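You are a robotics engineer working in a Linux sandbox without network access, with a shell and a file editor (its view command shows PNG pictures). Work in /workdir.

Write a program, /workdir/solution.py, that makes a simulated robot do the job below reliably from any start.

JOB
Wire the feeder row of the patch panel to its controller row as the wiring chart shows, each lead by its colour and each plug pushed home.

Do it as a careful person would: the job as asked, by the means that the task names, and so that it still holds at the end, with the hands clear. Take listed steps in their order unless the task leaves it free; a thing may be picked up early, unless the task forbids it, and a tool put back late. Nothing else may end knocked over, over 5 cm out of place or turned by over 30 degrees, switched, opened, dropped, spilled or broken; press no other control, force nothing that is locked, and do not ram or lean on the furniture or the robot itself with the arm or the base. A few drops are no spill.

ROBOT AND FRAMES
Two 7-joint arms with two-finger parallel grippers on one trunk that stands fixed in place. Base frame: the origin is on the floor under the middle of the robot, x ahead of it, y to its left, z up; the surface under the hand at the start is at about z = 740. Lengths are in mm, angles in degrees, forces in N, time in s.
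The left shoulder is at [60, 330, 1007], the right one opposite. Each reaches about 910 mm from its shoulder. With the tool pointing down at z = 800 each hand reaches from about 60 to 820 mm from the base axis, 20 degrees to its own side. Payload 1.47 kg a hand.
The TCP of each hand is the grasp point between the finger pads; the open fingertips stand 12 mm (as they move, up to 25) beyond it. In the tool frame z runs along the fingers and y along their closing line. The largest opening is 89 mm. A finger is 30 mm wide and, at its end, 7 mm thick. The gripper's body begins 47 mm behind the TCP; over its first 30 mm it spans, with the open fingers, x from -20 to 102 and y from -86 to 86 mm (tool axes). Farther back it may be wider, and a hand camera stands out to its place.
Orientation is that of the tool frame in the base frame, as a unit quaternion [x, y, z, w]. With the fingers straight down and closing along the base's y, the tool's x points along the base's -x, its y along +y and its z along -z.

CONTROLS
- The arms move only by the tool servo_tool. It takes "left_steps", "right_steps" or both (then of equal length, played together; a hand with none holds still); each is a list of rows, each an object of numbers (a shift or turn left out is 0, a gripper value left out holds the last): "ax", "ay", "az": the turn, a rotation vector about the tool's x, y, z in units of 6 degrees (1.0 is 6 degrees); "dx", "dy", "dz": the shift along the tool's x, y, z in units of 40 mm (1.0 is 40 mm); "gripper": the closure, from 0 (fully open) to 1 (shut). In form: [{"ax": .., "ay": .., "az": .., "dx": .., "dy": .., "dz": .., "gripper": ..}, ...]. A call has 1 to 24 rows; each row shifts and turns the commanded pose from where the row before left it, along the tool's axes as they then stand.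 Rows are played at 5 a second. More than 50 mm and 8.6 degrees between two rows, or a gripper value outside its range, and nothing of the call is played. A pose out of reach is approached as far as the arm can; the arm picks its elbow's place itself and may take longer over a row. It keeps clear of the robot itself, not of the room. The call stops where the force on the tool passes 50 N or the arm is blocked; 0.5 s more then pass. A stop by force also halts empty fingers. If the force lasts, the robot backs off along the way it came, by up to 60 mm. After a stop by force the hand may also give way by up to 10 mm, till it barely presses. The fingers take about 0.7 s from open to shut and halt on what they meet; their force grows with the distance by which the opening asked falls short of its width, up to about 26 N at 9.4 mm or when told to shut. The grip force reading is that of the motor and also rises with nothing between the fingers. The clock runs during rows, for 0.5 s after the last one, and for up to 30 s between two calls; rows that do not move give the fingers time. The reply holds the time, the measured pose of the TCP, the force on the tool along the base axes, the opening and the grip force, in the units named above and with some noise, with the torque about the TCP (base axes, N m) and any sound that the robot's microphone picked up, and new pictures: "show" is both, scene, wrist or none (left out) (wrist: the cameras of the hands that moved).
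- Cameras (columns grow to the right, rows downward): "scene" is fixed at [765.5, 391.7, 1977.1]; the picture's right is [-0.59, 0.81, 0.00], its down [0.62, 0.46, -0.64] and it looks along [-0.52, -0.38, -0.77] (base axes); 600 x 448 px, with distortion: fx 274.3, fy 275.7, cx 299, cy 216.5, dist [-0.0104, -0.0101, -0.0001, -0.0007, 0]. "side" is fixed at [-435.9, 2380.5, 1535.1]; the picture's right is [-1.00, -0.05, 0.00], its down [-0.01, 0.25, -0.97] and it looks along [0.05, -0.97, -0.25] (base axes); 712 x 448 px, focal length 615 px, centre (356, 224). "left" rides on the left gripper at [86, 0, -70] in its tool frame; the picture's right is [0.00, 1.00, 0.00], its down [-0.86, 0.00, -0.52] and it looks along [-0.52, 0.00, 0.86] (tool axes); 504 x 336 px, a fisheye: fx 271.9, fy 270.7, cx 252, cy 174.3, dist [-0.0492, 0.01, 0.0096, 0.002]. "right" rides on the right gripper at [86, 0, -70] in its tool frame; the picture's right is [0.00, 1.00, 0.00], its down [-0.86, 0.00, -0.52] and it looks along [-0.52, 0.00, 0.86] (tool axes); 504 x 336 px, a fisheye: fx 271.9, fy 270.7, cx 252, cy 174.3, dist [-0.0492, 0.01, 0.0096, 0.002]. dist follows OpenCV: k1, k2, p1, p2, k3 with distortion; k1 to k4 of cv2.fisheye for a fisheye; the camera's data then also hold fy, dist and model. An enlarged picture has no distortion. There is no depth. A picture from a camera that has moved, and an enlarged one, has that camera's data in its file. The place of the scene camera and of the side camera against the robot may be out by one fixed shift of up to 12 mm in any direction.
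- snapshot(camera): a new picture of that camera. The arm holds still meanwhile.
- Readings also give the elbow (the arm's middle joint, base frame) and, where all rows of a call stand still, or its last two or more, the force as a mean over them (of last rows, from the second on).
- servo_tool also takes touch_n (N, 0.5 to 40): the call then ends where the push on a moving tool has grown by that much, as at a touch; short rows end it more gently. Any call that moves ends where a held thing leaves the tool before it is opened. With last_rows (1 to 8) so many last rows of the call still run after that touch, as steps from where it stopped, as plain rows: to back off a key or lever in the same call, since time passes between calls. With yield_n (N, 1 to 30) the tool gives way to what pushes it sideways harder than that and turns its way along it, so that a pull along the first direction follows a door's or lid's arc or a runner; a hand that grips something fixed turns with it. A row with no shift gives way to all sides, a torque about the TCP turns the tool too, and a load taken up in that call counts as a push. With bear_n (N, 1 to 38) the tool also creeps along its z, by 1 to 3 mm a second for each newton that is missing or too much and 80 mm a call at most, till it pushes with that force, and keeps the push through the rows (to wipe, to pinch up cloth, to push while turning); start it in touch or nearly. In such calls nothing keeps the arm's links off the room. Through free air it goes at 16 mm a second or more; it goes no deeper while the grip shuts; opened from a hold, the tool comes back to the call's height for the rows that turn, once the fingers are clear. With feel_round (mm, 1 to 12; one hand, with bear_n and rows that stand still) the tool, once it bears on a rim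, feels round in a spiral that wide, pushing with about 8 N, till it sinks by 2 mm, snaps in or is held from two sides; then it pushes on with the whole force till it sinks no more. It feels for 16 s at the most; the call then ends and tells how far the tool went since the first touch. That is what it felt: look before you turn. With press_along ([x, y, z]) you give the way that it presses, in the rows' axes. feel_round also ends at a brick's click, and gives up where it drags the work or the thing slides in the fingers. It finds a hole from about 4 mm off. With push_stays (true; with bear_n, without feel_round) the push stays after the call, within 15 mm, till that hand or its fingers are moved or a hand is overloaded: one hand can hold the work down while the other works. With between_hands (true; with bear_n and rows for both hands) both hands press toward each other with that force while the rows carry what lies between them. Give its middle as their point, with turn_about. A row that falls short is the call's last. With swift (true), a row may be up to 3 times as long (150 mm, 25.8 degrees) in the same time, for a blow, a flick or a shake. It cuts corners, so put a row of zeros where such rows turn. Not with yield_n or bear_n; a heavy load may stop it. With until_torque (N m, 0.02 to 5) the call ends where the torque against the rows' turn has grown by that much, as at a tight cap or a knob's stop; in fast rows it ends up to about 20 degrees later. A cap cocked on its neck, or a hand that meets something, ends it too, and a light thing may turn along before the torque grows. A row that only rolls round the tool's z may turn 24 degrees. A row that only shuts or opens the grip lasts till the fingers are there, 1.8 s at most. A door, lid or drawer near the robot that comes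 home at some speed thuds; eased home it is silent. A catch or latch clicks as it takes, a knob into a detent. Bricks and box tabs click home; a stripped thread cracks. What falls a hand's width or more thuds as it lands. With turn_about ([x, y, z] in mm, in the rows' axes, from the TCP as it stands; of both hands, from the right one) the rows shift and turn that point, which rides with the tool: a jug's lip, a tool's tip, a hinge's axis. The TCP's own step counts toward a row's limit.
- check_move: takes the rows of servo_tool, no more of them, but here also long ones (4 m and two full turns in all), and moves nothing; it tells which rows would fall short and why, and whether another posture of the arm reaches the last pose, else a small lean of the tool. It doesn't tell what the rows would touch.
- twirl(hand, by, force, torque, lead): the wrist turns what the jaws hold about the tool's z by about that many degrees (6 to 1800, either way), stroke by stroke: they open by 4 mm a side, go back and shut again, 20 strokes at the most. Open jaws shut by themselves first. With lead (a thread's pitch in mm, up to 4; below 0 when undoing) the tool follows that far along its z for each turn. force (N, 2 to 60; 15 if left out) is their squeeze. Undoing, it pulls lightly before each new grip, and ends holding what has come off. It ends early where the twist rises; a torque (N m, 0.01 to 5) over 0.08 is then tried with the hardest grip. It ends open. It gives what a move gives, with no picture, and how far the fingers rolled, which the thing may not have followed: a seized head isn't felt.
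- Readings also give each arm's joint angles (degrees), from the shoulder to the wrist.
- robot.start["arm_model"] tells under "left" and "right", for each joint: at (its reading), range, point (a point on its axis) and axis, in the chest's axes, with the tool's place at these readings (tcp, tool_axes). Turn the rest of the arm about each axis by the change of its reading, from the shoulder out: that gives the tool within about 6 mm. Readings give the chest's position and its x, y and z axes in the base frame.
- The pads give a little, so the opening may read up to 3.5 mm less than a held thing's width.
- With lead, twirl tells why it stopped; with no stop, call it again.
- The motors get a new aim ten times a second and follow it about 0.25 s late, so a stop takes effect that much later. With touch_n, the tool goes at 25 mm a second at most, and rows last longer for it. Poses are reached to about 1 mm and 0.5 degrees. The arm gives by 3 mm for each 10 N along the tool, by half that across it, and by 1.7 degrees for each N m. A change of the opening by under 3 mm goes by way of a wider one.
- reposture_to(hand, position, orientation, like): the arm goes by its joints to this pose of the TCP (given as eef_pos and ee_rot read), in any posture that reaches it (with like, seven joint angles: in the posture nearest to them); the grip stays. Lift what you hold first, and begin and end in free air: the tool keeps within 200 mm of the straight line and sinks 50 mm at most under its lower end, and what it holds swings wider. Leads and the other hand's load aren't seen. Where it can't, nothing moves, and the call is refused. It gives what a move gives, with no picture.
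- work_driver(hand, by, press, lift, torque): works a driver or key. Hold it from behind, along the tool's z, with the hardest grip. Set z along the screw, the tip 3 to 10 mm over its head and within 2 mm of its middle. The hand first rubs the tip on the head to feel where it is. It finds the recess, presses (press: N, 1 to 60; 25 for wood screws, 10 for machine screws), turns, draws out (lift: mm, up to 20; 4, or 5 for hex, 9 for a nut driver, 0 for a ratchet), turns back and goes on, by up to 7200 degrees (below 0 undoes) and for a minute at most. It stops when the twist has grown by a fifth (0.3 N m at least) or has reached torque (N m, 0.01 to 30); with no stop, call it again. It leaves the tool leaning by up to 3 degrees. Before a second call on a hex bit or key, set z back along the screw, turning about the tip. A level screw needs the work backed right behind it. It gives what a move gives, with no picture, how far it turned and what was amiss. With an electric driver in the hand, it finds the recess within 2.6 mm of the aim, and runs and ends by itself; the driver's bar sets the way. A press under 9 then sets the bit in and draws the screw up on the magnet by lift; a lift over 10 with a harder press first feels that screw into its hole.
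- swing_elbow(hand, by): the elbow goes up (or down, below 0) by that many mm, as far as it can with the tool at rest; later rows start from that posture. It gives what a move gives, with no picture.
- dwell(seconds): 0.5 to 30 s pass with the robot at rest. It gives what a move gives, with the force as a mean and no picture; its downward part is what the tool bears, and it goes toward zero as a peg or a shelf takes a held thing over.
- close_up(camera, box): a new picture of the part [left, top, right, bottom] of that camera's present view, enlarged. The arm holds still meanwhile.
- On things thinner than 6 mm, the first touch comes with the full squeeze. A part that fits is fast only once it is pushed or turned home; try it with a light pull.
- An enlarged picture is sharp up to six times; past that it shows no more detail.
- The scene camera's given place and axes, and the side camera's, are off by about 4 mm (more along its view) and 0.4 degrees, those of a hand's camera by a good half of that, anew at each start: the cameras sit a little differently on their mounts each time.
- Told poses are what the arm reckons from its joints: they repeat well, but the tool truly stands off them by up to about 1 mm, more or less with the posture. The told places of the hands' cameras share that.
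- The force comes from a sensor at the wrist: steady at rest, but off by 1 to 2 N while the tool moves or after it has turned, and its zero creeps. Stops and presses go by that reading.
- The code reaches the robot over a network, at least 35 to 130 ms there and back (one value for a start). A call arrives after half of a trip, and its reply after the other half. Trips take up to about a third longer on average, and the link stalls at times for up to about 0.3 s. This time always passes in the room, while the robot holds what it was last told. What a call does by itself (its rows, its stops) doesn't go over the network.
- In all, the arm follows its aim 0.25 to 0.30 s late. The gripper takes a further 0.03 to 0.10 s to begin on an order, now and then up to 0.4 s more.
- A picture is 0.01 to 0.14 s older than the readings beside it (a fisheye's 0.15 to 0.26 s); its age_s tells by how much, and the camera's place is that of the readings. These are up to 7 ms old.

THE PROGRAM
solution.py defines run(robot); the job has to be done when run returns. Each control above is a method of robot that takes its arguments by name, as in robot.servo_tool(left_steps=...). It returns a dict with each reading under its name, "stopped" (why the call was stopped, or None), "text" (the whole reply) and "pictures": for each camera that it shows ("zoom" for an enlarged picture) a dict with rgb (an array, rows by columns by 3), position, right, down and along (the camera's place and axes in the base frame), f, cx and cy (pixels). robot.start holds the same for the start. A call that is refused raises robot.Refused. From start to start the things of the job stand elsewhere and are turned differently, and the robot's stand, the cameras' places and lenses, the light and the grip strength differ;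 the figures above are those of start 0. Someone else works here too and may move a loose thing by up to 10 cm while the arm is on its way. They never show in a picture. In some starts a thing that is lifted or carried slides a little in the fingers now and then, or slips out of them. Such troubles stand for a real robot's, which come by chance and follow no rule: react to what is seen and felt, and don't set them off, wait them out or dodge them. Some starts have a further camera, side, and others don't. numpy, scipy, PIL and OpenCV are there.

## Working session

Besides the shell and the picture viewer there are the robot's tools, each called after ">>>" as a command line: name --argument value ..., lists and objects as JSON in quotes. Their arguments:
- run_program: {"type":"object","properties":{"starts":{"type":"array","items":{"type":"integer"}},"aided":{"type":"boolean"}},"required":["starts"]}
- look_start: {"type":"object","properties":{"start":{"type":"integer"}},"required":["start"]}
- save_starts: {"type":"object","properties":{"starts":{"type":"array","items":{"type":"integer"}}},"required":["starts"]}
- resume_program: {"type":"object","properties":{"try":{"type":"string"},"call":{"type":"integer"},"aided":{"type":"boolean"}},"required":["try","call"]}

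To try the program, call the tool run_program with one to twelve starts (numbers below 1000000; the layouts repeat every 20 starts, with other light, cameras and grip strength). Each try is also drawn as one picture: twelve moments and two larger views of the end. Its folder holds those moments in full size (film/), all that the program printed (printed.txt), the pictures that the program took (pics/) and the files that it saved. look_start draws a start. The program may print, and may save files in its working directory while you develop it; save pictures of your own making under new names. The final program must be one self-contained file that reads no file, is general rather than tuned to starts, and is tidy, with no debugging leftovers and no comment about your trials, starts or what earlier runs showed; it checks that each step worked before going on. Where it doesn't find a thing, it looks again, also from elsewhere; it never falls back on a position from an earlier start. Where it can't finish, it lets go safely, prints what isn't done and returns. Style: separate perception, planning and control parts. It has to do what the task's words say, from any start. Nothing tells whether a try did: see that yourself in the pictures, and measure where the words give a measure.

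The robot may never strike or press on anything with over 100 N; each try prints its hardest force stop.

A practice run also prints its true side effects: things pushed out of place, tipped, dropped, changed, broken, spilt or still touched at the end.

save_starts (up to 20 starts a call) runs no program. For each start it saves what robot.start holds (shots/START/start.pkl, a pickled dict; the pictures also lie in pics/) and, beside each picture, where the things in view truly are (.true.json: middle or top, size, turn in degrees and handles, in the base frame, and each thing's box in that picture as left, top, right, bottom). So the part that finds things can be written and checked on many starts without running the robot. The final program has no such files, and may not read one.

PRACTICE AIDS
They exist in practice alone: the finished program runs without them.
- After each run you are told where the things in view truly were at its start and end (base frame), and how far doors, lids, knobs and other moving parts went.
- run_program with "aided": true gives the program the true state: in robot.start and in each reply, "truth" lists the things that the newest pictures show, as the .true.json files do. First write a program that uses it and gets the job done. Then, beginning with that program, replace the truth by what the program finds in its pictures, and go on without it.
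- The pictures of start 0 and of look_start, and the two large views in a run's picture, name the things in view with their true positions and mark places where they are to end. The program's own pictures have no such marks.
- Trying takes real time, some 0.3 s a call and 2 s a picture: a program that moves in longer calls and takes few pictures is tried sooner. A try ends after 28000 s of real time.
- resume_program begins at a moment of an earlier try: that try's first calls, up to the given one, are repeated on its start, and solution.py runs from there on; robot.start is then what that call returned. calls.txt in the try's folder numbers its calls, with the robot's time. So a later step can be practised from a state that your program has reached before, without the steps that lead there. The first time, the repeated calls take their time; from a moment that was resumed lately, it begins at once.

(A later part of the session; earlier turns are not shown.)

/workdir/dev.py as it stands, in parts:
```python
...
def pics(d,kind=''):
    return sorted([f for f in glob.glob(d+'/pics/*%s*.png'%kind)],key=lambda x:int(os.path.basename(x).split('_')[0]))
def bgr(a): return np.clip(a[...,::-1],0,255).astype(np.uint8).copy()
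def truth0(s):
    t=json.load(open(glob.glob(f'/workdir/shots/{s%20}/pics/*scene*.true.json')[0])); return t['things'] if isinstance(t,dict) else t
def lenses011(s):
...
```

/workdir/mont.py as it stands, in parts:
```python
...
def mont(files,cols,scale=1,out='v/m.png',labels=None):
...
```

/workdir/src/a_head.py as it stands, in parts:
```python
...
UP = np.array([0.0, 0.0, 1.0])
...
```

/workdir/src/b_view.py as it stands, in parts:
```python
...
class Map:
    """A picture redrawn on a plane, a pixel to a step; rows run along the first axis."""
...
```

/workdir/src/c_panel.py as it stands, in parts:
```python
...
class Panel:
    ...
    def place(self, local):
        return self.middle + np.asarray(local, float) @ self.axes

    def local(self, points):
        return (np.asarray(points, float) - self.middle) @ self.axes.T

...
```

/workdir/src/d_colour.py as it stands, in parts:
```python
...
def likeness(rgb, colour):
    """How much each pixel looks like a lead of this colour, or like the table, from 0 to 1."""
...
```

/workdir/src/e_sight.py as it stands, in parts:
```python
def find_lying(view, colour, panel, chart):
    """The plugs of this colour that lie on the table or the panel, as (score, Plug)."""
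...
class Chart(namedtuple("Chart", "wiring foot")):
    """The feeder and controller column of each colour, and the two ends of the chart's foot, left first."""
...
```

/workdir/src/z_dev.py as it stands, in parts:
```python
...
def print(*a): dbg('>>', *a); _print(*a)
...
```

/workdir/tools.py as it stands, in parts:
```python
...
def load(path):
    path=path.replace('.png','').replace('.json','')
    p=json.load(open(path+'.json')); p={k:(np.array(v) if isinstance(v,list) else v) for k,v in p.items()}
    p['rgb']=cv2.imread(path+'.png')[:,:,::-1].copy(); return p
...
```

```bash
cd /workdir; ls runs/011_start8/pics runs/009_start0 | head -60; cat show.sh mont.py; python3 - <<'E'
from dev import *
print(json.dumps(truth0(8))[:1500])
E
```

```text
runs/009_start0:
calls.txt
film
film.png
pics
printed.txt
solution.py

runs/011_start8/pics:
000_left.json
000_left.png
000_right.json
000_right.png
000_scene.json
000_scene.png
000_side.json
000_side.png
005_left.json
005_left.png
006_right.json
006_right.png
009_left.json
009_left.png
011_left.json
011_left.png
014_left.json
014_left.png
016_left.json
016_left.png
019_left.json
019_left.png
021_left.json
021_left.png
025_right.json
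025_right.png
028_right.json
028_right.png
030_right.json
030_right.png
033_right.json
033_right.png
#!/bin/bash
# show.sh run cols scale [from] [to]
python3 - "$@" <<'P'
import sys,glob,os,cv2
from mont import mont
d=sorted(glob.glob('runs/%03d_*'%int(sys.argv[1])))[0]; a=int(sys.argv[4]) if len(sys.argv)>4 else 1; b=int(sys.argv[5]) if len(sys.argv)>5 else 10**9
f=sorted([x for x in glob.glob(d+'/pics/*.png') if a<=int(os.path.basename(x).split('_')[0])<=b],key=lambda x:int(os.path.basename(x).split('_')[0]))
ims=[cv2.imread(x) for x in f]; ims=[cv2.resize(i,None,fx=min(1,504/i.shape[1]),fy=min(1,504/i.shape[1]),interpolation=cv2.INTER_AREA) for i in ims]
ims=[cv2.resize(i,None,fx=min(1,400/i.shape[0]),fy=min(1,400/i.shape[0]),interpolation=cv2.INTER_AREA) for i in ims]
mont(ims,int(sys.argv[2]),float(sys.argv[3]),'v/a.png',[os.path.basename(x)[:-4] for x in f])
P
import cv2,numpy as np,sys
def mont(files,cols,scale=1,out='v/m.png',labels=None):
    ims=[cv2.imread(f) if isinstance(f,str) else f for f in files]
    ims=[cv2.resize(i,None,fx=scale,fy=scale,interpolation=cv2.INTER_CUBIC if scale>1 else cv2.INTER_AREA) for i in ims]
    h=max(i.shape[0] for i in ims); w=max(i.shape[1] for i in ims)
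    rows=(len(ims)+cols-1)//cols
    M=np.zeros((rows*h,cols*w,3),np.uint8)
    for k,i in enumerate(ims):
        if labels: cv2.putText(i,str(labels[k]),(4,16),cv2.FONT_HERSHEY_SIMPLEX,0.55,(0,255,255),2)
        M[k//cols*h:k//cols*h+i.shape[0],k%cols*w:k%cols*w+i.shape[1]]=i
    cv2.imwrite(out,M)
if __name__=='__main__':
    mont(sys.argv[4:],int(sys.argv[2]),float(sys.argv[3]),sys.argv[1],labels=[f.split('/')[-1][:-4] for f in sys.argv[4:]])
[{"name": "red lead", "centre": [413.0, -124.0, 745.0], "corners": [[371.0, -94.0, 747.0], [436.0, -184.0, 747.0], [467.0, -159.0, 747.0], [395.0, -79.0, 743.0]], "top_z": 748.0, "box": [204, 267, 228, 279]}, {"name": "red plug", "centre": [482.0, -178.0, 747.0], "size": [14.0, 14.0, 54.0], "yaw": -141.0, "tilt": 90, "foot_top_z": [739.0, 755.0], "box": [193, 271, 204, 274]}, {"name": "red plug", "centre": [451.0, -203.0, 747.0], "size": [14.0, 14.0, 54.0], "yaw": -142.0, "tilt": 90, "foot_top_z": [739.0, 755.0]}, {"name": "blue lead", "centre": [479.0, 352.0, 743.0], "corners": [[417.0, 368.0, 747.0], [420.0, 328.0, 747.0], [527.0, 339.0, 742.0], [522.0, 369.0, 742.0]], "top_z": 747.0, "box": [246, 352, 274, 379]}, {"name": "blue plug", "centre": [395.0, 327.0, 747.0], "size": [14.0, 14.0, 54.0], "yaw": 94.0, "tilt": 90, "foot_top_z": [740.0, 754.0], "box": [268, 344, 278, 353]}, {"name": "blue plug", "centre": [392.0, 367.0, 747.0], "size": [14.0, 14.0, 54.0], "yaw": 94.0, "tilt": 90, "foot_top_z": [740.0, 754.0], "box": [273, 351, 284, 362]}, {"name": "yellow lead", "centre": [459.0, 22.0, 743.0], "corners": [[433.0, -36.0, 747.0], [473.0, -40.0, 747.0], [476.0, 69.0, 742.0], [448.0, 70.0, 742.0]], "top_z": 747.0, "box": [213, 288, 231, 312]}, {"name": "yellow plug", "centre": [470.0, -65.0, 747.0], "size": [14.0, 14.0, 54.0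], "yaw": 174.0, "tilt": 90, "foot_top_z": [740.0, 754.0], "box": [210, 284, 215, 293]}, {"name": "yellow plug", "centre": [430.0, -61.0, 747.0], "size
```

View /workdir/start0/pics/000_scene.png

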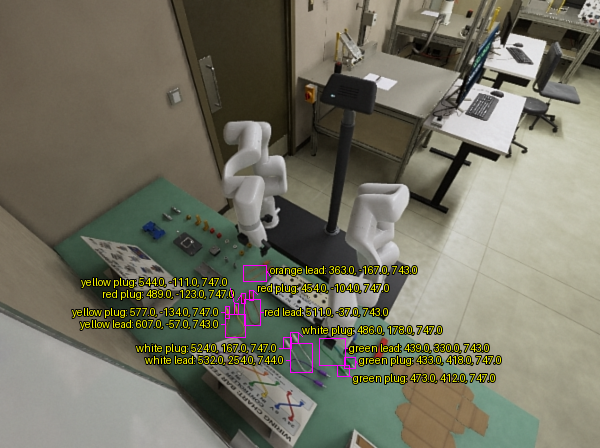

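```bash
cd /workdir; python3 - <<'E'
from dev import *
ims=[]
for s in (8,5,6):
    panel,L,vs=lenses011(s)
    ims+= [bgr(vs[k].rgb) for k in (0,1,7)]
mont(ims,3,1.0,'v/a.png')
E
```

```text
(no output)
```

View /workdir/v/a.png

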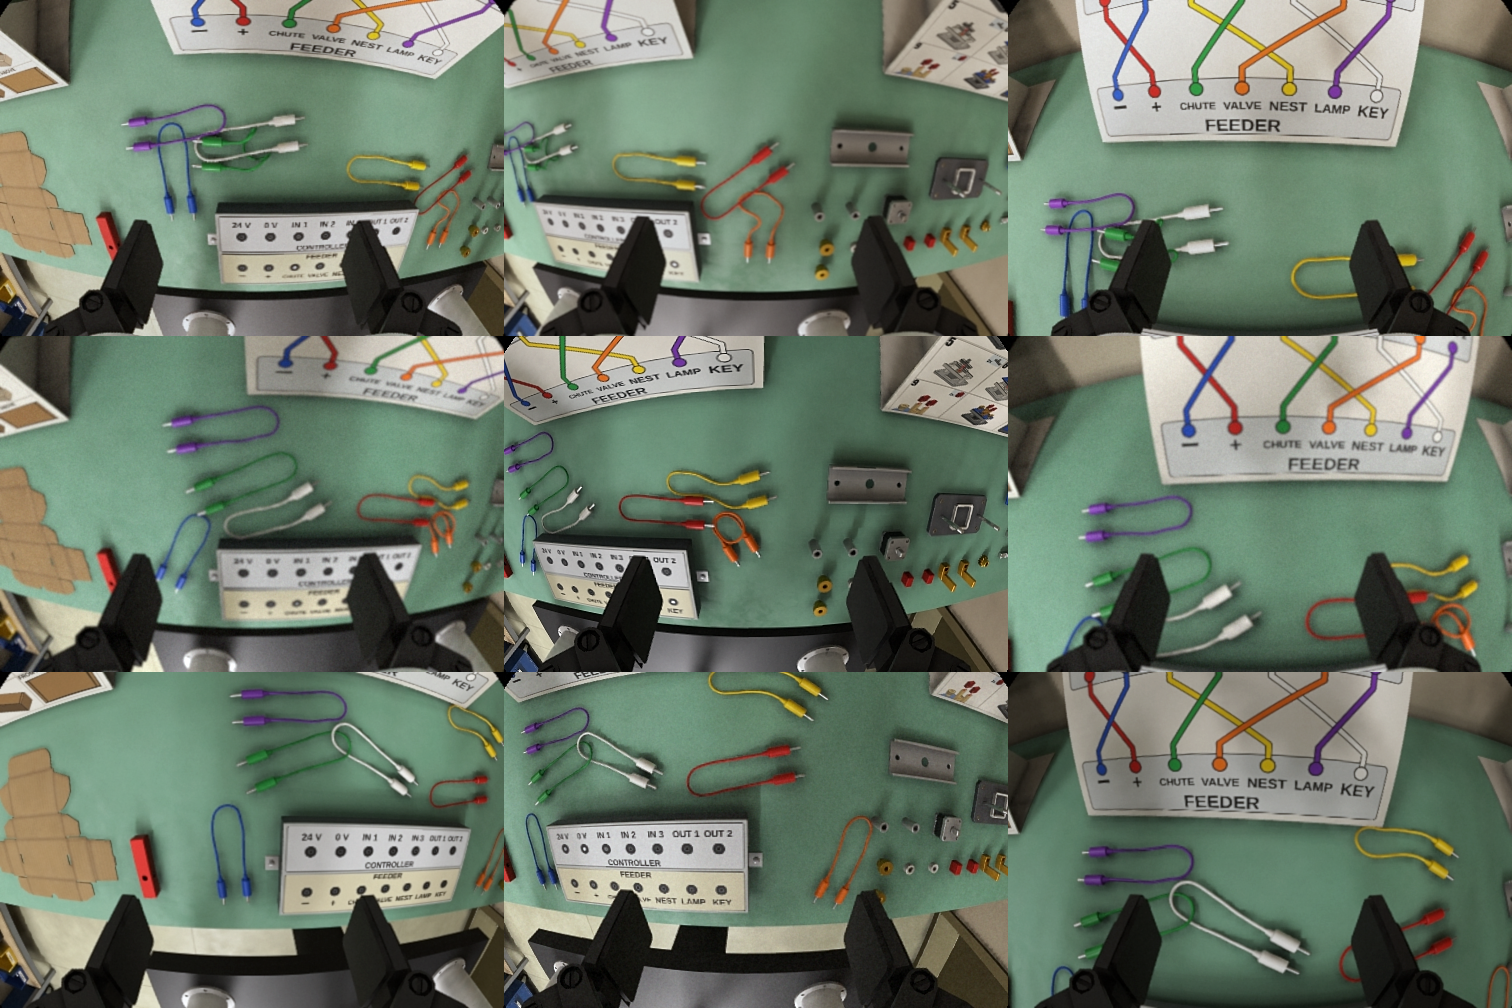

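```bash
cd /workdir; cat > t_x.py <<'E'
from dev import *
for s in (1,5,6,8,12,13,15,19):
    panel,L,vs=lenses011(s); ch=Chart({},np.array([panel.place((290,200,-40)),panel.place((290,-200,-40))]))
    for c in ('orange','red','yellow'):
      for k in (1,):
        for sc,p in find_lying(vs[k],c,panel,ch)[:2]:
            m=Map(vs[k],p.middle,(11,4),1.0,(p.axis,np.cross(UP,p.axis)))
            h=cv2.cvtColor(m.rgb,cv2.COLOR_RGB2HSV).reshape(-1,3); h[:,0]=(h[:,0]+180)%360-180
            print(s,c,round(sc,2),panel.local(p.middle)[:2].round(),np.percentile(h,[10,50,90],axis=0).T.ravel(), likeness(m.rgb,c).mean().round(2))
E
python3 t_x.py
```

```text
1 orange 1.0 [  21. -216.] [ 21.27  21.6   22.07   0.83   0.86   0.89 159.39 191.36 203.86] 1.0
1 orange 1.0 [  31. -254.] [ 21.19  21.63  22.06   0.8    0.83   0.86 185.09 208.4  219.74] 1.0
1 red 1.0 [ 159. -215.] [  2.15   2.81   4.01   0.77   0.81   0.86 131.03 159.81 173.33] 1.0
1 red 0.99 [ 119. -208.] [  2.21   2.9    3.87   0.75   0.82   0.87 121.48 153.32 167.63] 1.0
1 yellow 0.99 [ 225. -240.] [ 48.05  48.96  49.57   0.84   0.94   0.95 178.38 192.17 199.05] 1.0
5 orange 0.97 [  73. -273.] [ 19.01  20.49  21.07   0.73   0.89   0.94 106.4  149.4  201.57] 1.0
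5 orange 0.92 [  50. -240.] [ 19.21  20.09  20.59   0.71   0.89   0.95 118.61 166.16 217.53] 1.0
5 red 1.0 [ 104. -184.] [  1.25   2.57   3.74   0.72   0.85   0.89  96.16 119.24 156.92] 1.0
5 red 0.95 [ 144. -187.] [  1.03   2.47   7.5    0.65   0.83   0.88  84.26 129.94 183.51] 0.97
5 yellow 1.0 [ 139. -282.] [ 46.52  47.75  48.56   0.75   0.88   0.93 142.98 179.16 214.03] 1.0
5 yellow 1.0 [ 177. -271.] [ 47.32  48.27  48.97   0.75   0.87   0.92 144.01 182.55 210.28] 1.0
6 orange 0.93 [ -51. -294.] [ 20.23  21.31  22.09   0.8    0.83   0.86 146.84 177.68 186.51] 1.0
6 orange 0.83 [ -66. -333.] [ 20.86  21.31  22.58   0.79   0.81   0.83 164.8  183.89 192.27] 1.0
6 red 1.0 [ 126. -227.] [  2.19   3.15   4.51   0.75   0.83   0.87 107.92 134.35 153.74] 1.0
6 red 1.0 [ 164. -216.] [  2.08   3.08   4.65   0.75   0.8    0.85 119.91 151.2  166.94] 1.0
6 yellow 1.0 [ 229. -239.] [ 46.62  48.38  49.85   0.74   0.86   0.92 140.61 186.38 214.33] 1.0
6 yellow 0.81 [ 263. -261.] [ 47.04  48.08  48.95   0.73   0.85   0.9  135.2  183.23 211.15] 1.0
8 orange 0.68 [ -16. -303.] [ 20.9   22.12  22.79   0.67   0.73   0.85 140.66 186.21 208.5 ] 0.97
8 red 1.0 [ 123. -310.] [  2.71   3.25   4.14   0.76   0.8    0.81 125.28 154.6  166.1 ] 1.0
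8 red 0.78 [ 154. -285.] [  2.63   3.1    4.13   0.75   0.78   0.8  138.62 170.02 181.97] 1.0
8 yellow 0.99 [ 106. -164.] [ 47.4   48.86  50.67   0.66   0.84   0.9  135.55 175.96 209.14] 1.0
8 yellow 0.92 [ 147. -170.] [ 48.03  49.25  52.02   0.68   0.83   0.89 133.07 174.23 214.11] 0.99
12 orange 0.73 [ -11. -279.] [ 20.5   21.08  22.13   0.68   0.84   0.9  109.59 156.84 217.97] 0.99
12 orange 0.61 [ -37. -249.] [ 19.71  20.84  21.35   0.72   0.85   0.91 112.84 148.22 208.36] 1.0
12 red 1.0 [ 165. -260.] [  2.75   3.48   4.81   0.8    0.86   0.88  95.78 127.89 150.01] 1.0
12 red 0.87 [ 125. -259.] [  3.01   3.57   4.61   0.79   0.85   0.86  96.51 132.32 165.78] 1.0
12 yellow 1.0 [ 220. -213.] [ 45.54  46.91  47.84   0.72   0.88   0.95 135.04 168.   201.98] 1.0
12 yellow 1.0 [ 257. -228.] [ 45.95  46.92  47.61   0.72   0.87   0.93 126.9  170.87 204.19] 1.0
13 orange 0.68 [ -47. -237.] [ 21.03  21.65  22.78   0.63   0.8    0.89 112.21 162.   216.67] 0.94
13 red 1.0 [  99. -202.] [  2.39   2.93   3.39   0.82   0.83   0.86 114.12 141.8  159.37] 1.0
13 red 0.99 [ 132. -181.] [  2.44   3.     3.78   0.82   0.84   0.85 120.86 141.95 152.5 ] 1.0
13 yellow 1.0 [ 230. -257.] [ 46.4   48.09  48.95   0.88   0.92   0.94 149.84 181.8  197.8 ] 1.0
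13 yellow 1.0 [ 270. -258.] [ 46.5   48.34  49.21   0.87   0.91   0.93 146.48 188.42 202.55] 1.0
15 orange 0.71 [ -31. -283.] [ 20.88  21.4   21.93   0.8    0.81   0.84 159.16 174.98 184.24] 1.0
15 orange 0.68 [ -23. -244.] [ 22.43  23.66  24.07   0.75   0.79   0.83 171.45 195.81 206.62] 1.0
15 red 0.97 [ 125. -163.] [  2.07   2.46   3.26   0.71   0.73   0.81 155.78 175.9  186.41] 1.0
15 red 0.84 [ 162. -146.] [  1.92   2.38   3.2    0.7    0.73   0.79 158.21 183.13 194.85] 1.0
15 yellow 1.0 [ 190. -308.] [ 48.08  50.52  52.39   0.65   0.81   0.87 149.25 192.67 211.9 ] 1.0
15 yellow 0.66 [ 224. -328.] [ 48.68  50.29  51.75   0.66   0.76   0.86 157.62 196.45 208.8 ] 1.0
19 orange 0.75 [  16. -266.] [ 20.5   21.13  21.76   0.73   0.77   0.81 143.88 183.69 193.92] 1.0
19 red 1.0 [ 159. -223.] [  2.79   3.47   4.46   0.79   0.83   0.85 133.4  165.96 187.14] 1.0
19 red 0.99 [ 120. -231.] [  2.92   3.75   4.73   0.8    0.85   0.88 128.56 162.69 178.38] 1.0
19 yellow 1.0 [ 209. -241.] [ 46.5   48.39  50.84   0.83   0.92   0.96 144.62 184.94 218.88] 1.0
19 yellow 1.0 [ 247. -254.] [ 47.69  49.08  50.88   0.84   0.91   0.95 148.03 193.66 218.5 ] 1.0
```

```bash
cd /workdir; awk '/^def run/,0' runs/009_start0/solution.py | head -120; head -c 5000 runs/009_start0/printed.txt
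```

```text
def run(robot):
    g=Two(robot); side=robot.start['pictures']['side']; X=470
    g.move(left=Pose(np.array([430,300,1000.]),90,0),right=Pose(np.array([430,-250,1000.]),0,0))
    for col,A,i,j,pick in (('blue','left',0,1,0),('red','right',1,0,0),('green','left',2,3,0),('yellow','right',4,2,0),('white','right',6,4,0)):
        print('=====',col)
        B=OTHER[A]; s=OWN[A]
        pl=plugs(robot.start,col)[pick]; g.snap(A)
        pl=min(plugs(g.shot,col) or [pl],key=lambda x:np.linalg.norm(np.subtract(x['centre'],pl['centre']))); c=np.array(pl['centre'])
        want={'blue':180,'green':90}.get(col,-90); psi=want+(pl['yaw']+90-want+90)%180-90
        c=c-4*att(psi,0)[:,0]
        g.move(**{A:[Pose(np.array([c[0],c[1],950]),psi,0),Pose(np.array([c[0],c[1],830]),psi,0)]},grip={A:27})
        g.snap(A)
        g.move(**{A:Pose(np.array([c[0],c[1],766.5]),psi,0)},step=15)
        g.grip(A,0)
        g.move(**{A:[Pose(np.array([c[0],c[1],1070]),psi,0),Pose(np.array([X,40+s*60,1080]),90*s,0)]},step=25)
        grab(g,B,col,[X,40,780])
        qa,qb=g.pose(A),g.pose(B)
        g.move(**{A:[Pose(np.array([X,40+s*90,940]),90*s,-15),Pose(np.array([X,40+s*25,850]),90*s,-35)],B:[Pose(np.array([X,40-s*90,940]),-90*s,-15),Pose(np.array([X,40-s*65,1050]),-90*s,0)]},step=25)
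        g.snap(A); g.snap('scene')
        g.grip(A,40)
        grab(g,A,col,[X,40,780])
        f=np.array([291.5,245-45*i,780]); cc=np.array([357.5,245-45*j,780])
        g.move(left=at([X,130,920],TIP,90,-35),right=at([X,-30,920],TIP,-90,-35),step=25)
        zoom_at(g,'side',side,[X,40,930],70)
        g.move(left=at(f+[130,80,150],TIP,20,-35),right=at(f+[0,0,150],TIP,-90,-35),step=25)
        g.move(left=at(f+[130,80,90],TIP,20,-35),right=at(f+[0,0,60],TIP,-90,-35),step=25)
        zoom_at(g,'side',side,f+[50,0,100],70)
        insert(g,'right',f,-90)
        g.move(right=Pose(np.array([400,-250,1000.]),-90,0))
        g.move(left=at(cc+[10,0,70],TIP,10,-35),step=25)
        insert(g,'left',cc,10)
        g.move(left=Pose(np.array([420,120,1000.]),10,0))
        g.snap('left')
        g.move(left=Pose(np.array([450,380,1000.]),90,0))
        zoom_at(g,'side',side,[330,110,850],45)
[left n=24 t=5.6 real=6.5] pos=[429.6, 300.2, 999.2] F=[-1.9, 0.2, 0.1] op=88.8 J=[-40.6, -26.8, 38.7, 131.2, 17.2, 71.1, 79.1]
[right n=24 t=5.6 real=6.5] pos=[429.5, -249.4, 999.6] F=[-0.8, -0.8, -0.4] op=88.8 J=[11.6, -18.6, 0.5, 130.3, 0.3, 68.5, 12.0]
===== blue
[left n=18 t=10.1 real=5.4] pos=[336.7, 346.1, 830.0] F=[0.3, -0.2, -0.1] op=26.8 J=[-57.6, -42.6, 60.3, 162.4, 47.4, 53.3, 151.7]
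[left n=5 t=12.1 real=2.5] pos=[337.5, 346.4, 766.5] F=[0.3, 0.3, -0.1] op=26.8 J=[-65.6, -21.6, 73.3, 165.0, 46.1, 29.5, 154.5]
[left n=1 t=13.1 real=2.7] pos=[337.7, 346.5, 766.7] F=[0.4, 0.3, -0.2] op=14.0 J=[-65.9, -21.9, 73.9, 164.8, 45.5, 29.7, 155.2]
[left n=24 t=18.8 real=15.7] pos=[440.0, 152.6, 1078.0] F=[-1.5, -0.1, -0.3] op=14.0 J=[-40.1, -22.6, 53.4, 110.7, 18.3, 83.3, 120.3]
[left n=3 t=20.1 real=4.8] pos=[468.3, 100.2, 1080.1] F=[-1.8, 0.6, -0.3] op=14.0 J=[-42.4, -6.4, 67.8, 100.9, 6.4, 81.3, 114.1]
[right n=13 t=23.4 real=8.2] pos=[471.2, -30.5, 828.0] F=[-0.4, -0.9, 0.2] op=35.6 J=[15.8, 14.3, 13.1, 130.2, 59.5, 31.8, 67.4]
hang [459.  47. 827.] [{'name': 'blue plug', 'centre': [469.0, 105.0, 1060.0], 'size': [14.0, 14.0, 54.0], 'yaw': 0.0, 'tilt': 89, 'foot_top_z': [1053.0, 1068.0]}, {'name': 'blue plug', 'centre': [459.0, 47.0, 827.0], 'size': [14.0, 14.0, 54.0], 'yaw': 173.0, 'tilt': 8, 'foot_top_z': [799.0, 856.0]}]
hang [459.  47. 827.] [{'name': 'blue plug', 'centre': [469.0, 105.0, 1060.0], 'size': [14.0, 14.0, 54.0], 'yaw': 0.0, 'tilt': 89, 'foot_top_z': [1053.0, 1068.0]}, {'name': 'blue plug', 'centre': [459.0, 47.0, 827.0], 'size': [14.0, 14.0, 54.0], 'yaw': 173.0, 'tilt': 8, 'foot_top_z': [799.0, 856.0]}]
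[right n=2 t=29.8 real=2.1] pos=[459.5, -1.8, 849.2] F=[-0.6, -1.0, -0.2] op=35.6 J=[18.6, 12.1, 14.1, 129.7, 56.6, 31.7, 74.3]
[right n=4 t=31.4 real=2.7] pos=[459.3, 32.3, 849.0] F=[-0.7, -0.9, -0.2] op=35.6 J=[21.2, 15.1, 15.4, 126.2, 56.0, 29.7, 77.8]
[right n=1 t=32.7 real=2.4] pos=[459.4, 32.2, 849.1] F=[-0.5, -1.1, -0.2] op=14.0 J=[21.1, 15.1, 15.4, 126.2, 56.1, 29.7, 77.7]
[left n=11 t=35.7 real=9.3] pos=[469.6, 66.5, 849.4] F=[-1.4, 0.3, 0.2] op=14.0 J=[-36.4, 16.6, 61.5, 135.0, 38.8, 28.3, 79.5]
[right n=11 t=35.7 real=9.3] pos=[469.0, -24.8, 1050.4] F=[-0.4, -0.4, -0.7] op=14.0 J=[27.3, 6.1, 10.2, 96.0, -1.4, 77.9, 127.9]
[left n=1 t=37.1 real=3.1] pos=[469.4, 66.3, 849.4] F=[-1.6, 0.0, 0.0] op=39.6 J=[-36.4, 16.7, 61.5, 135.0, 38.7, 28.4, 79.5]
[left n=2 t=38.1 real=2.8] pos=[470.1, 108.3, 829.5] F=[-1.8, 0.0, 0.0] op=35.6 J=[-41.4, 17.6, 60.7, 137.6, 40.4, 28.5, 71.6]
hang [456.  29. 824.] [{'name': 'blue plug', 'centre': [456.0, 29.0, 824.0], 'size': [14.0, 14.0, 54.0], 'yaw': 35.0, 'tilt': 12, 'foot_top_z': [796.0, 852.0]}, {'name': 'blue plug', 'centre': [469.0, -26.0, 1024.0], 'size': [14.0, 14.0, 54.0], 'yaw': 173.0, 'tilt': 29, 'foot_top_z': [997.0, 1052.0]}]
hang [456.  29. 824.] [{'name': 'blue plug', 'centre': [456.0, 29.0, 824.0], 'size': [14.0, 14.0, 54.0], 'yaw': 35.0, 'tilt': 12, 'foot_top_z': [796.0, 852.0]}, {'name': 'blue plug', 'centre': [469.0, -26.0, 1024.0], 'size': [14.0, 14.0, 54.0], 'yaw': 173.0, 'tilt': 29, 'foot_top_z': [997.0, 1052.0]}]
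[left n=2 t=44.5 real=1.7] pos=[456.1, 79.3, 845.9] F=[-1.3, 0.1, -0.2] op=35.6 J=[-39.9, 13.4, 63.8, 137.9, 43.2, 29.6, 74.7]
[left n=4 t=46.1 real=2.2] pos=[456.2, 43.6, 845.8] F=[-1.8, 0.2, -0.2] op=35.6 J=[-33.1, 17.0, 62.0, 136.0, 41.5, 25.3, 79.6]
[left n=1 t=47.4 real=2.4] pos=[456.1, 43.5, 845.9] F=[-1.7, 0.3, 0.0] op=14.0 J=[-33.2, 17.1, 62.1, 136.1, 41.6, 25.2, 79.5]
[left n=7 t=49.5 real=6.5] pos=[469.7, 144.4, 969.6] F=[-1.4, 0.1, -0.4] op=14.0 J=[-50.7, -14.4, 56.1, 129.8, 52.8, 66.6, 69.0]
[right n=7 t=49.5 real=6.5] pos=[470.4, -43.9, 969.7] F=[-0.1, -1.1, -0.1] op=14.0 J=[20.5, -2.7, 3.3, 126.8, 43.9, 49.4, 86.6]
[left n=14 t=53.0 real=11.3] pos=[436.3, 330.0, 979.4] F=[-1.7, 0.0, 0.1] op=14.0 J=[-54.5, 16.2, 54.7, 103.0, -0.2, 100.3, 23.1]
[right n=14 t=53.0 real=11.3] pos=[289.7, 229.8, 978.6] F=[-0.3, -1.0, -0.2] op=14.0 J=[42.3, 8.4, 24.2, 118.7, 27.1, 23.4, 132.9]
[left n=4 t=54.4 real=4.5] pos=[434.5, 329.6, 918.3] F=[-1.8, 0.2, -0.1] op=14.0 J=[-52.5, 19.6, 52.4, 109.7, -2.8, 91.1, 23.5]
[right n=4 t=54.4 real=4.5] pos=[291.2, 230.0, 889.0] F=[-0.4, -1.0, -0.3] op=14.0 J=[41.4, 18.5, 27.1, 121.9, 32.9, 11.2, 124.1]
[right n=3 t=55.9 real=4.2] pos=[291.4, 230.9, 837.7] F=[-0.5, -1.0, -0.2] op=14.0 J=[39.6, 26.3, 30.3, 122.0, 35.5, 3.7, 118.5]
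[right n=3 t=65.8 real=26.4] pos=[292.8, 228.5, 816.9] F=[-0.5, -0.2, -0.3] op=14.0 J=[33.6, 31.2, 37.1, 122.4, 37.9, -1.6, 112.6]
     ['the right tool went since the first touch: [1.0, -1.8, -11.0]', 'stopped in row 3 (right hand): it sank and bears again, or is held from two sides; the commanded pose is now the measured one']
[right n=1 t=66.8 real=2.8] pos=[292.8, 228.5, 817.0] F=[-0.3, -1.1, -0.4] op=25.6 J=[33.6, 31.2, 37.1, 122.4, 37.9, -1.6, 112.6]
[right n=4 t=68.2 real=2.8] pos=[293.1, 186.5, 872.2] F=[-0.3, -1.4, -0.2] op=25.6 J=[22.5, 17.6, 45.
```

View /workdir/runs/009_start0/film.png

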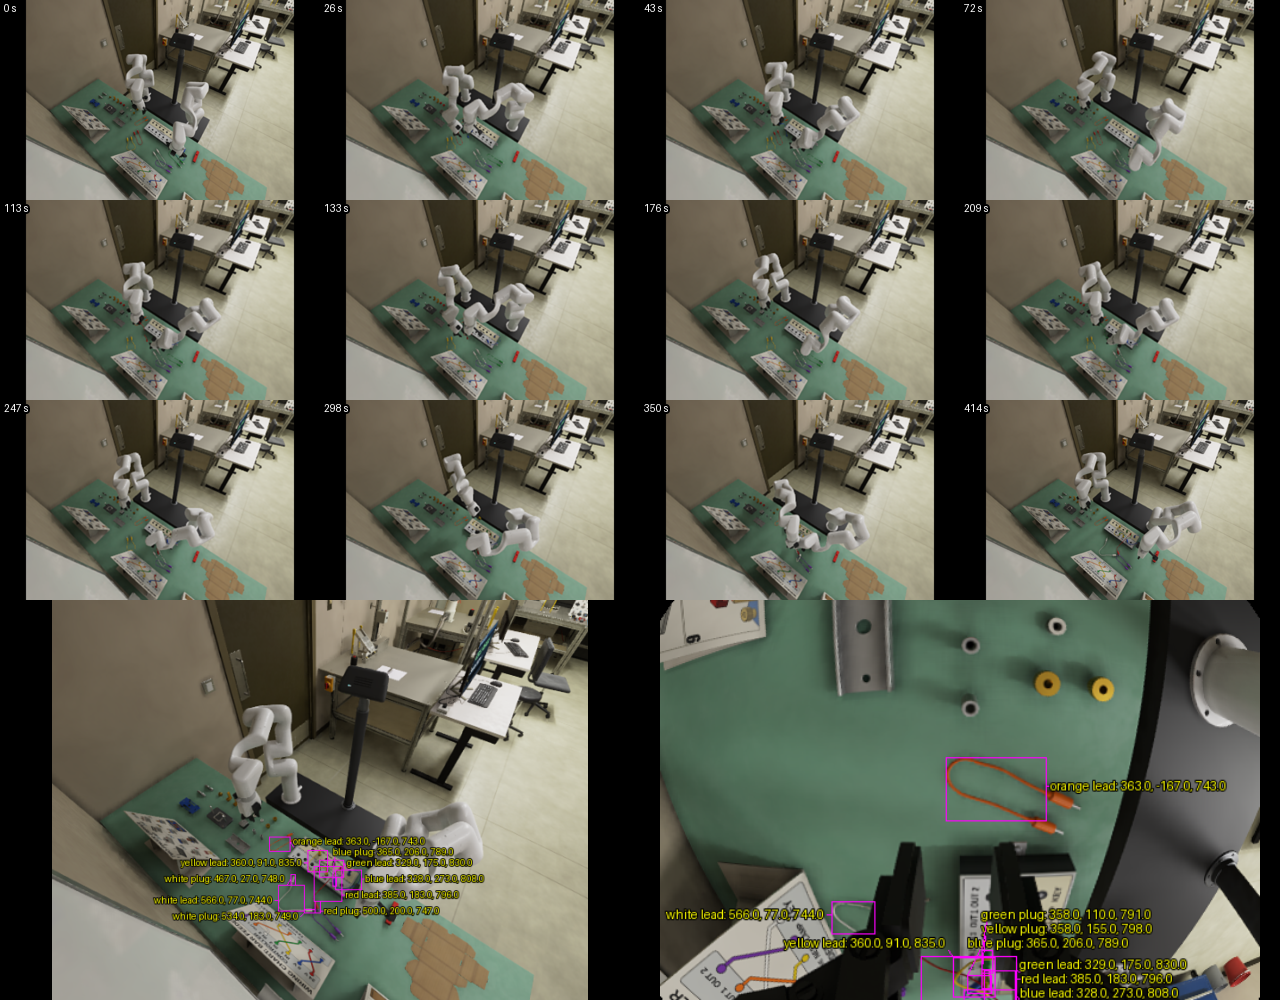

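```bash
cd /workdir; ls runs/00[6-9]*/pics | grep -i zoom | grep json | head -5; python3 - <<'E'
from dev import *
for d in ('runs/009_start0','runs/008_start0','runs/007_start0'):
  f=pics(d)
  for a,b in zip(f,f[1:]):
    if 'zoom' in b and ('left' in a or 'right' in a):
        for x in (a,b):
            p=json.load(open(x[:-4]+'.json')); print(x,p, cv2.imread(x).shape)
        break
s=pickle.load(open('shots/0/start.pkl','rb'))
print({k:(v if k!='rgb' else 0) for k,v in s['pictures']['left'].items()})
print(s['arm_model']['left'])
print(s['text'][:300])
E
grep -h "heard" runs/009_start0/printed.txt | sort | uniq -c | head; cat t_hang.py | head -30
```

```text
029_zoom.json
041_zoom.json
054_zoom.json
066_zoom.json
079_zoom.json
runs/009_start0/pics/017_right.png {'position': [470.1, -141.6, 836.6], 'right': [-1.0, 0.0062, -0.0065], 'down': [-0.0034, 0.4041, 0.9147], 'along': [0.0082, 0.9147, -0.4041], 'f': 271.9, 'cx': 252.0, 'cy': 174.3, 'fy': 270.7, 'dist': [-0.0492, 0.01, 0.0096, 0.002], 'model': 'fisheye', 'age_s': 0.195} (336, 504, 3)
runs/009_start0/pics/018_zoom.png {'position': [470.1, -141.6, 836.6], 'right': [-1.0, 0.0061, -0.0065], 'down': [-0.0034, 0.4041, 0.9147], 'along': [0.0082, 0.9147, -0.4041], 'f': 998.7, 'cx': 173.2, 'cy': -150.0, 'age_s': 0.199} (504, 504, 3)
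runs/008_start0/pics/029_left.png {'position': [479.7, 240.2, 888.7], 'right': [1.0, 0.0013, -0.0027], 'down': [0.003, -0.404, 0.9148], 'along': [0.0001, -0.9148, -0.404], 'f': 271.9, 'cx': 252.0, 'cy': 174.3, 'fy': 270.7, 'dist': [-0.0492, 0.01, 0.0096, 0.002], 'model': 'fisheye', 'age_s': 0.245} (336, 504, 3)
runs/008_start0/pics/032_zoom.png {'position': [-435.9, 2380.5, 1535.1], 'right': [-0.9987, -0.0517, 0.0], 'down': [-0.0128, 0.2479, -0.9687], 'along': [0.0501, -0.9674, -0.2482], 'f': 3129.9, 'cx': 1347.7, 'cy': 244.3, 'age_s': 0.018} (448, 712, 3)
{'position': array([ 384.5,  334.7, 1065.2]), 'right': array([ 0.,  1., -0.]), 'down': array([ 0.86, -0.  ,  0.52]), 'along': array([ 0.52, -0.  , -0.86]), 'f': 271.9, 'cx': 252.0, 'cy': 174.3, 'fy': 270.7, 'dist': array([-0.05,  0.01,  0.01,  0.  ]), 'model': 'fisheye', 'age_s': 0.226, 'rgb': 0}
{'at': [-65.78, -24.45, 56.82, 124.51, 21.45, 70.85, 161.05], 'range': [[-175.0, 175.0], [-116.0, 118.0], [-175.0, 175.0], [-3.0, 181.0], [-175.0, 175.0], [-95.0, 178.0], [-175.0, 175.0]], 'point': [[60.0, 330.0, 0.0], [60.0, 330.0, 0.0], [10.3, 219.4, 266.7], [61.1, 225.2, 278.6], [398.7, 310.6, 234.0], [398.7, 310.6, 234.0], [470.5, 335.2, 136.9]], 'axis': [[0.0, 0.0, -1.0], [-0.912, 0.4102, 0.0], [0.1698, 0.3775, -0.9103], [-0.1867, 0.9193, 0.3464], [-0.8936, -0.3054, 0.3291], [-0.323, 0.9464, 0.0012], [0.0014, -0.0008, 1.0]], 'slides': [False, False, False, False, False, False, False], 'tcp': [470.3, 335.4, -12.9], 'tool_axes': [[-1.0, 0.0019, 0.0014], [0.0019, 1.0, 0.0008], [-0.0014, 0.0008, -1.0]]}
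time: 0.0
left_eef_pos: [470.3, 335.4, 994.1]
left_ee_rot: [0.001, 1.0, 0.0, -0.001]
left_wrist_force: [0.0, 0.0, 0.0]
left_ft_torque: [0.0, 0.0, 0.0]
left_opening: 88.8
left_grasp_force: 0.0
left_joint angles: [-65.8, -24.5, 56.8, 124.5, 21.4, 70.8, 161.0]
left_elbow: [61.0, 225.0, 1286.0]
right_ee
      1      ['heard: thud']
      1      ['the left tool went since the first touch: [0.6, -0.5, -6.8]', 'heard: snap', 'stopped in row 3 (left hand): it sank and bears again, or is held from two sides; the commanded pose is now the measured one']
      1      ['the right tool went since the first touch: [0.2, -0.2, -6.3]', 'heard: snap', 'stopped in row 3 (right hand): it sank and bears again, or is held from two sides; the commanded pose is now the measured one']
from dev import *
import time
L=Lens(); v=View(pic('runs/009_start0/pics/070_left')); L.gain=white_balance([v],Panel((324.5,110,780.7),0)); print(L.gain)
ims=[]
for n,c in (('018','blue'),('021','blue'),('040','blue'),('091','red'),('109','red'),('158','green'),('176','green'),('224','yellow')):
    f=glob.glob(f'runs/009_start0/pics/{n}_zoom.png')
    if not f: print('no',n); continue
    v=View(pic(f[0]),L); t=time.time()
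    p=v.position+v.ray(np.array([252.,252]))*150
    r=find_barrels(Map(v,p,(60,60),axes=facing(v,p)),c)
    if not r: print(n,'none'); continue
    g=Plug(r[0][1].middle,-UP)
    pl,s=fit_plug(v,c,g,np.eye(3)*30,g.across*0.3,reaches=(7,7,4,2,1,1))
    print(n,c,[round(x[0],2) for x in r],pl,round(s,2),round(np.linalg.norm(pl.middle-v.position),1),round(time.time()-t,2)); ims.append(draw(v,pl)[:,100:400])
mont(ims,4,1,'v/a.png')
```

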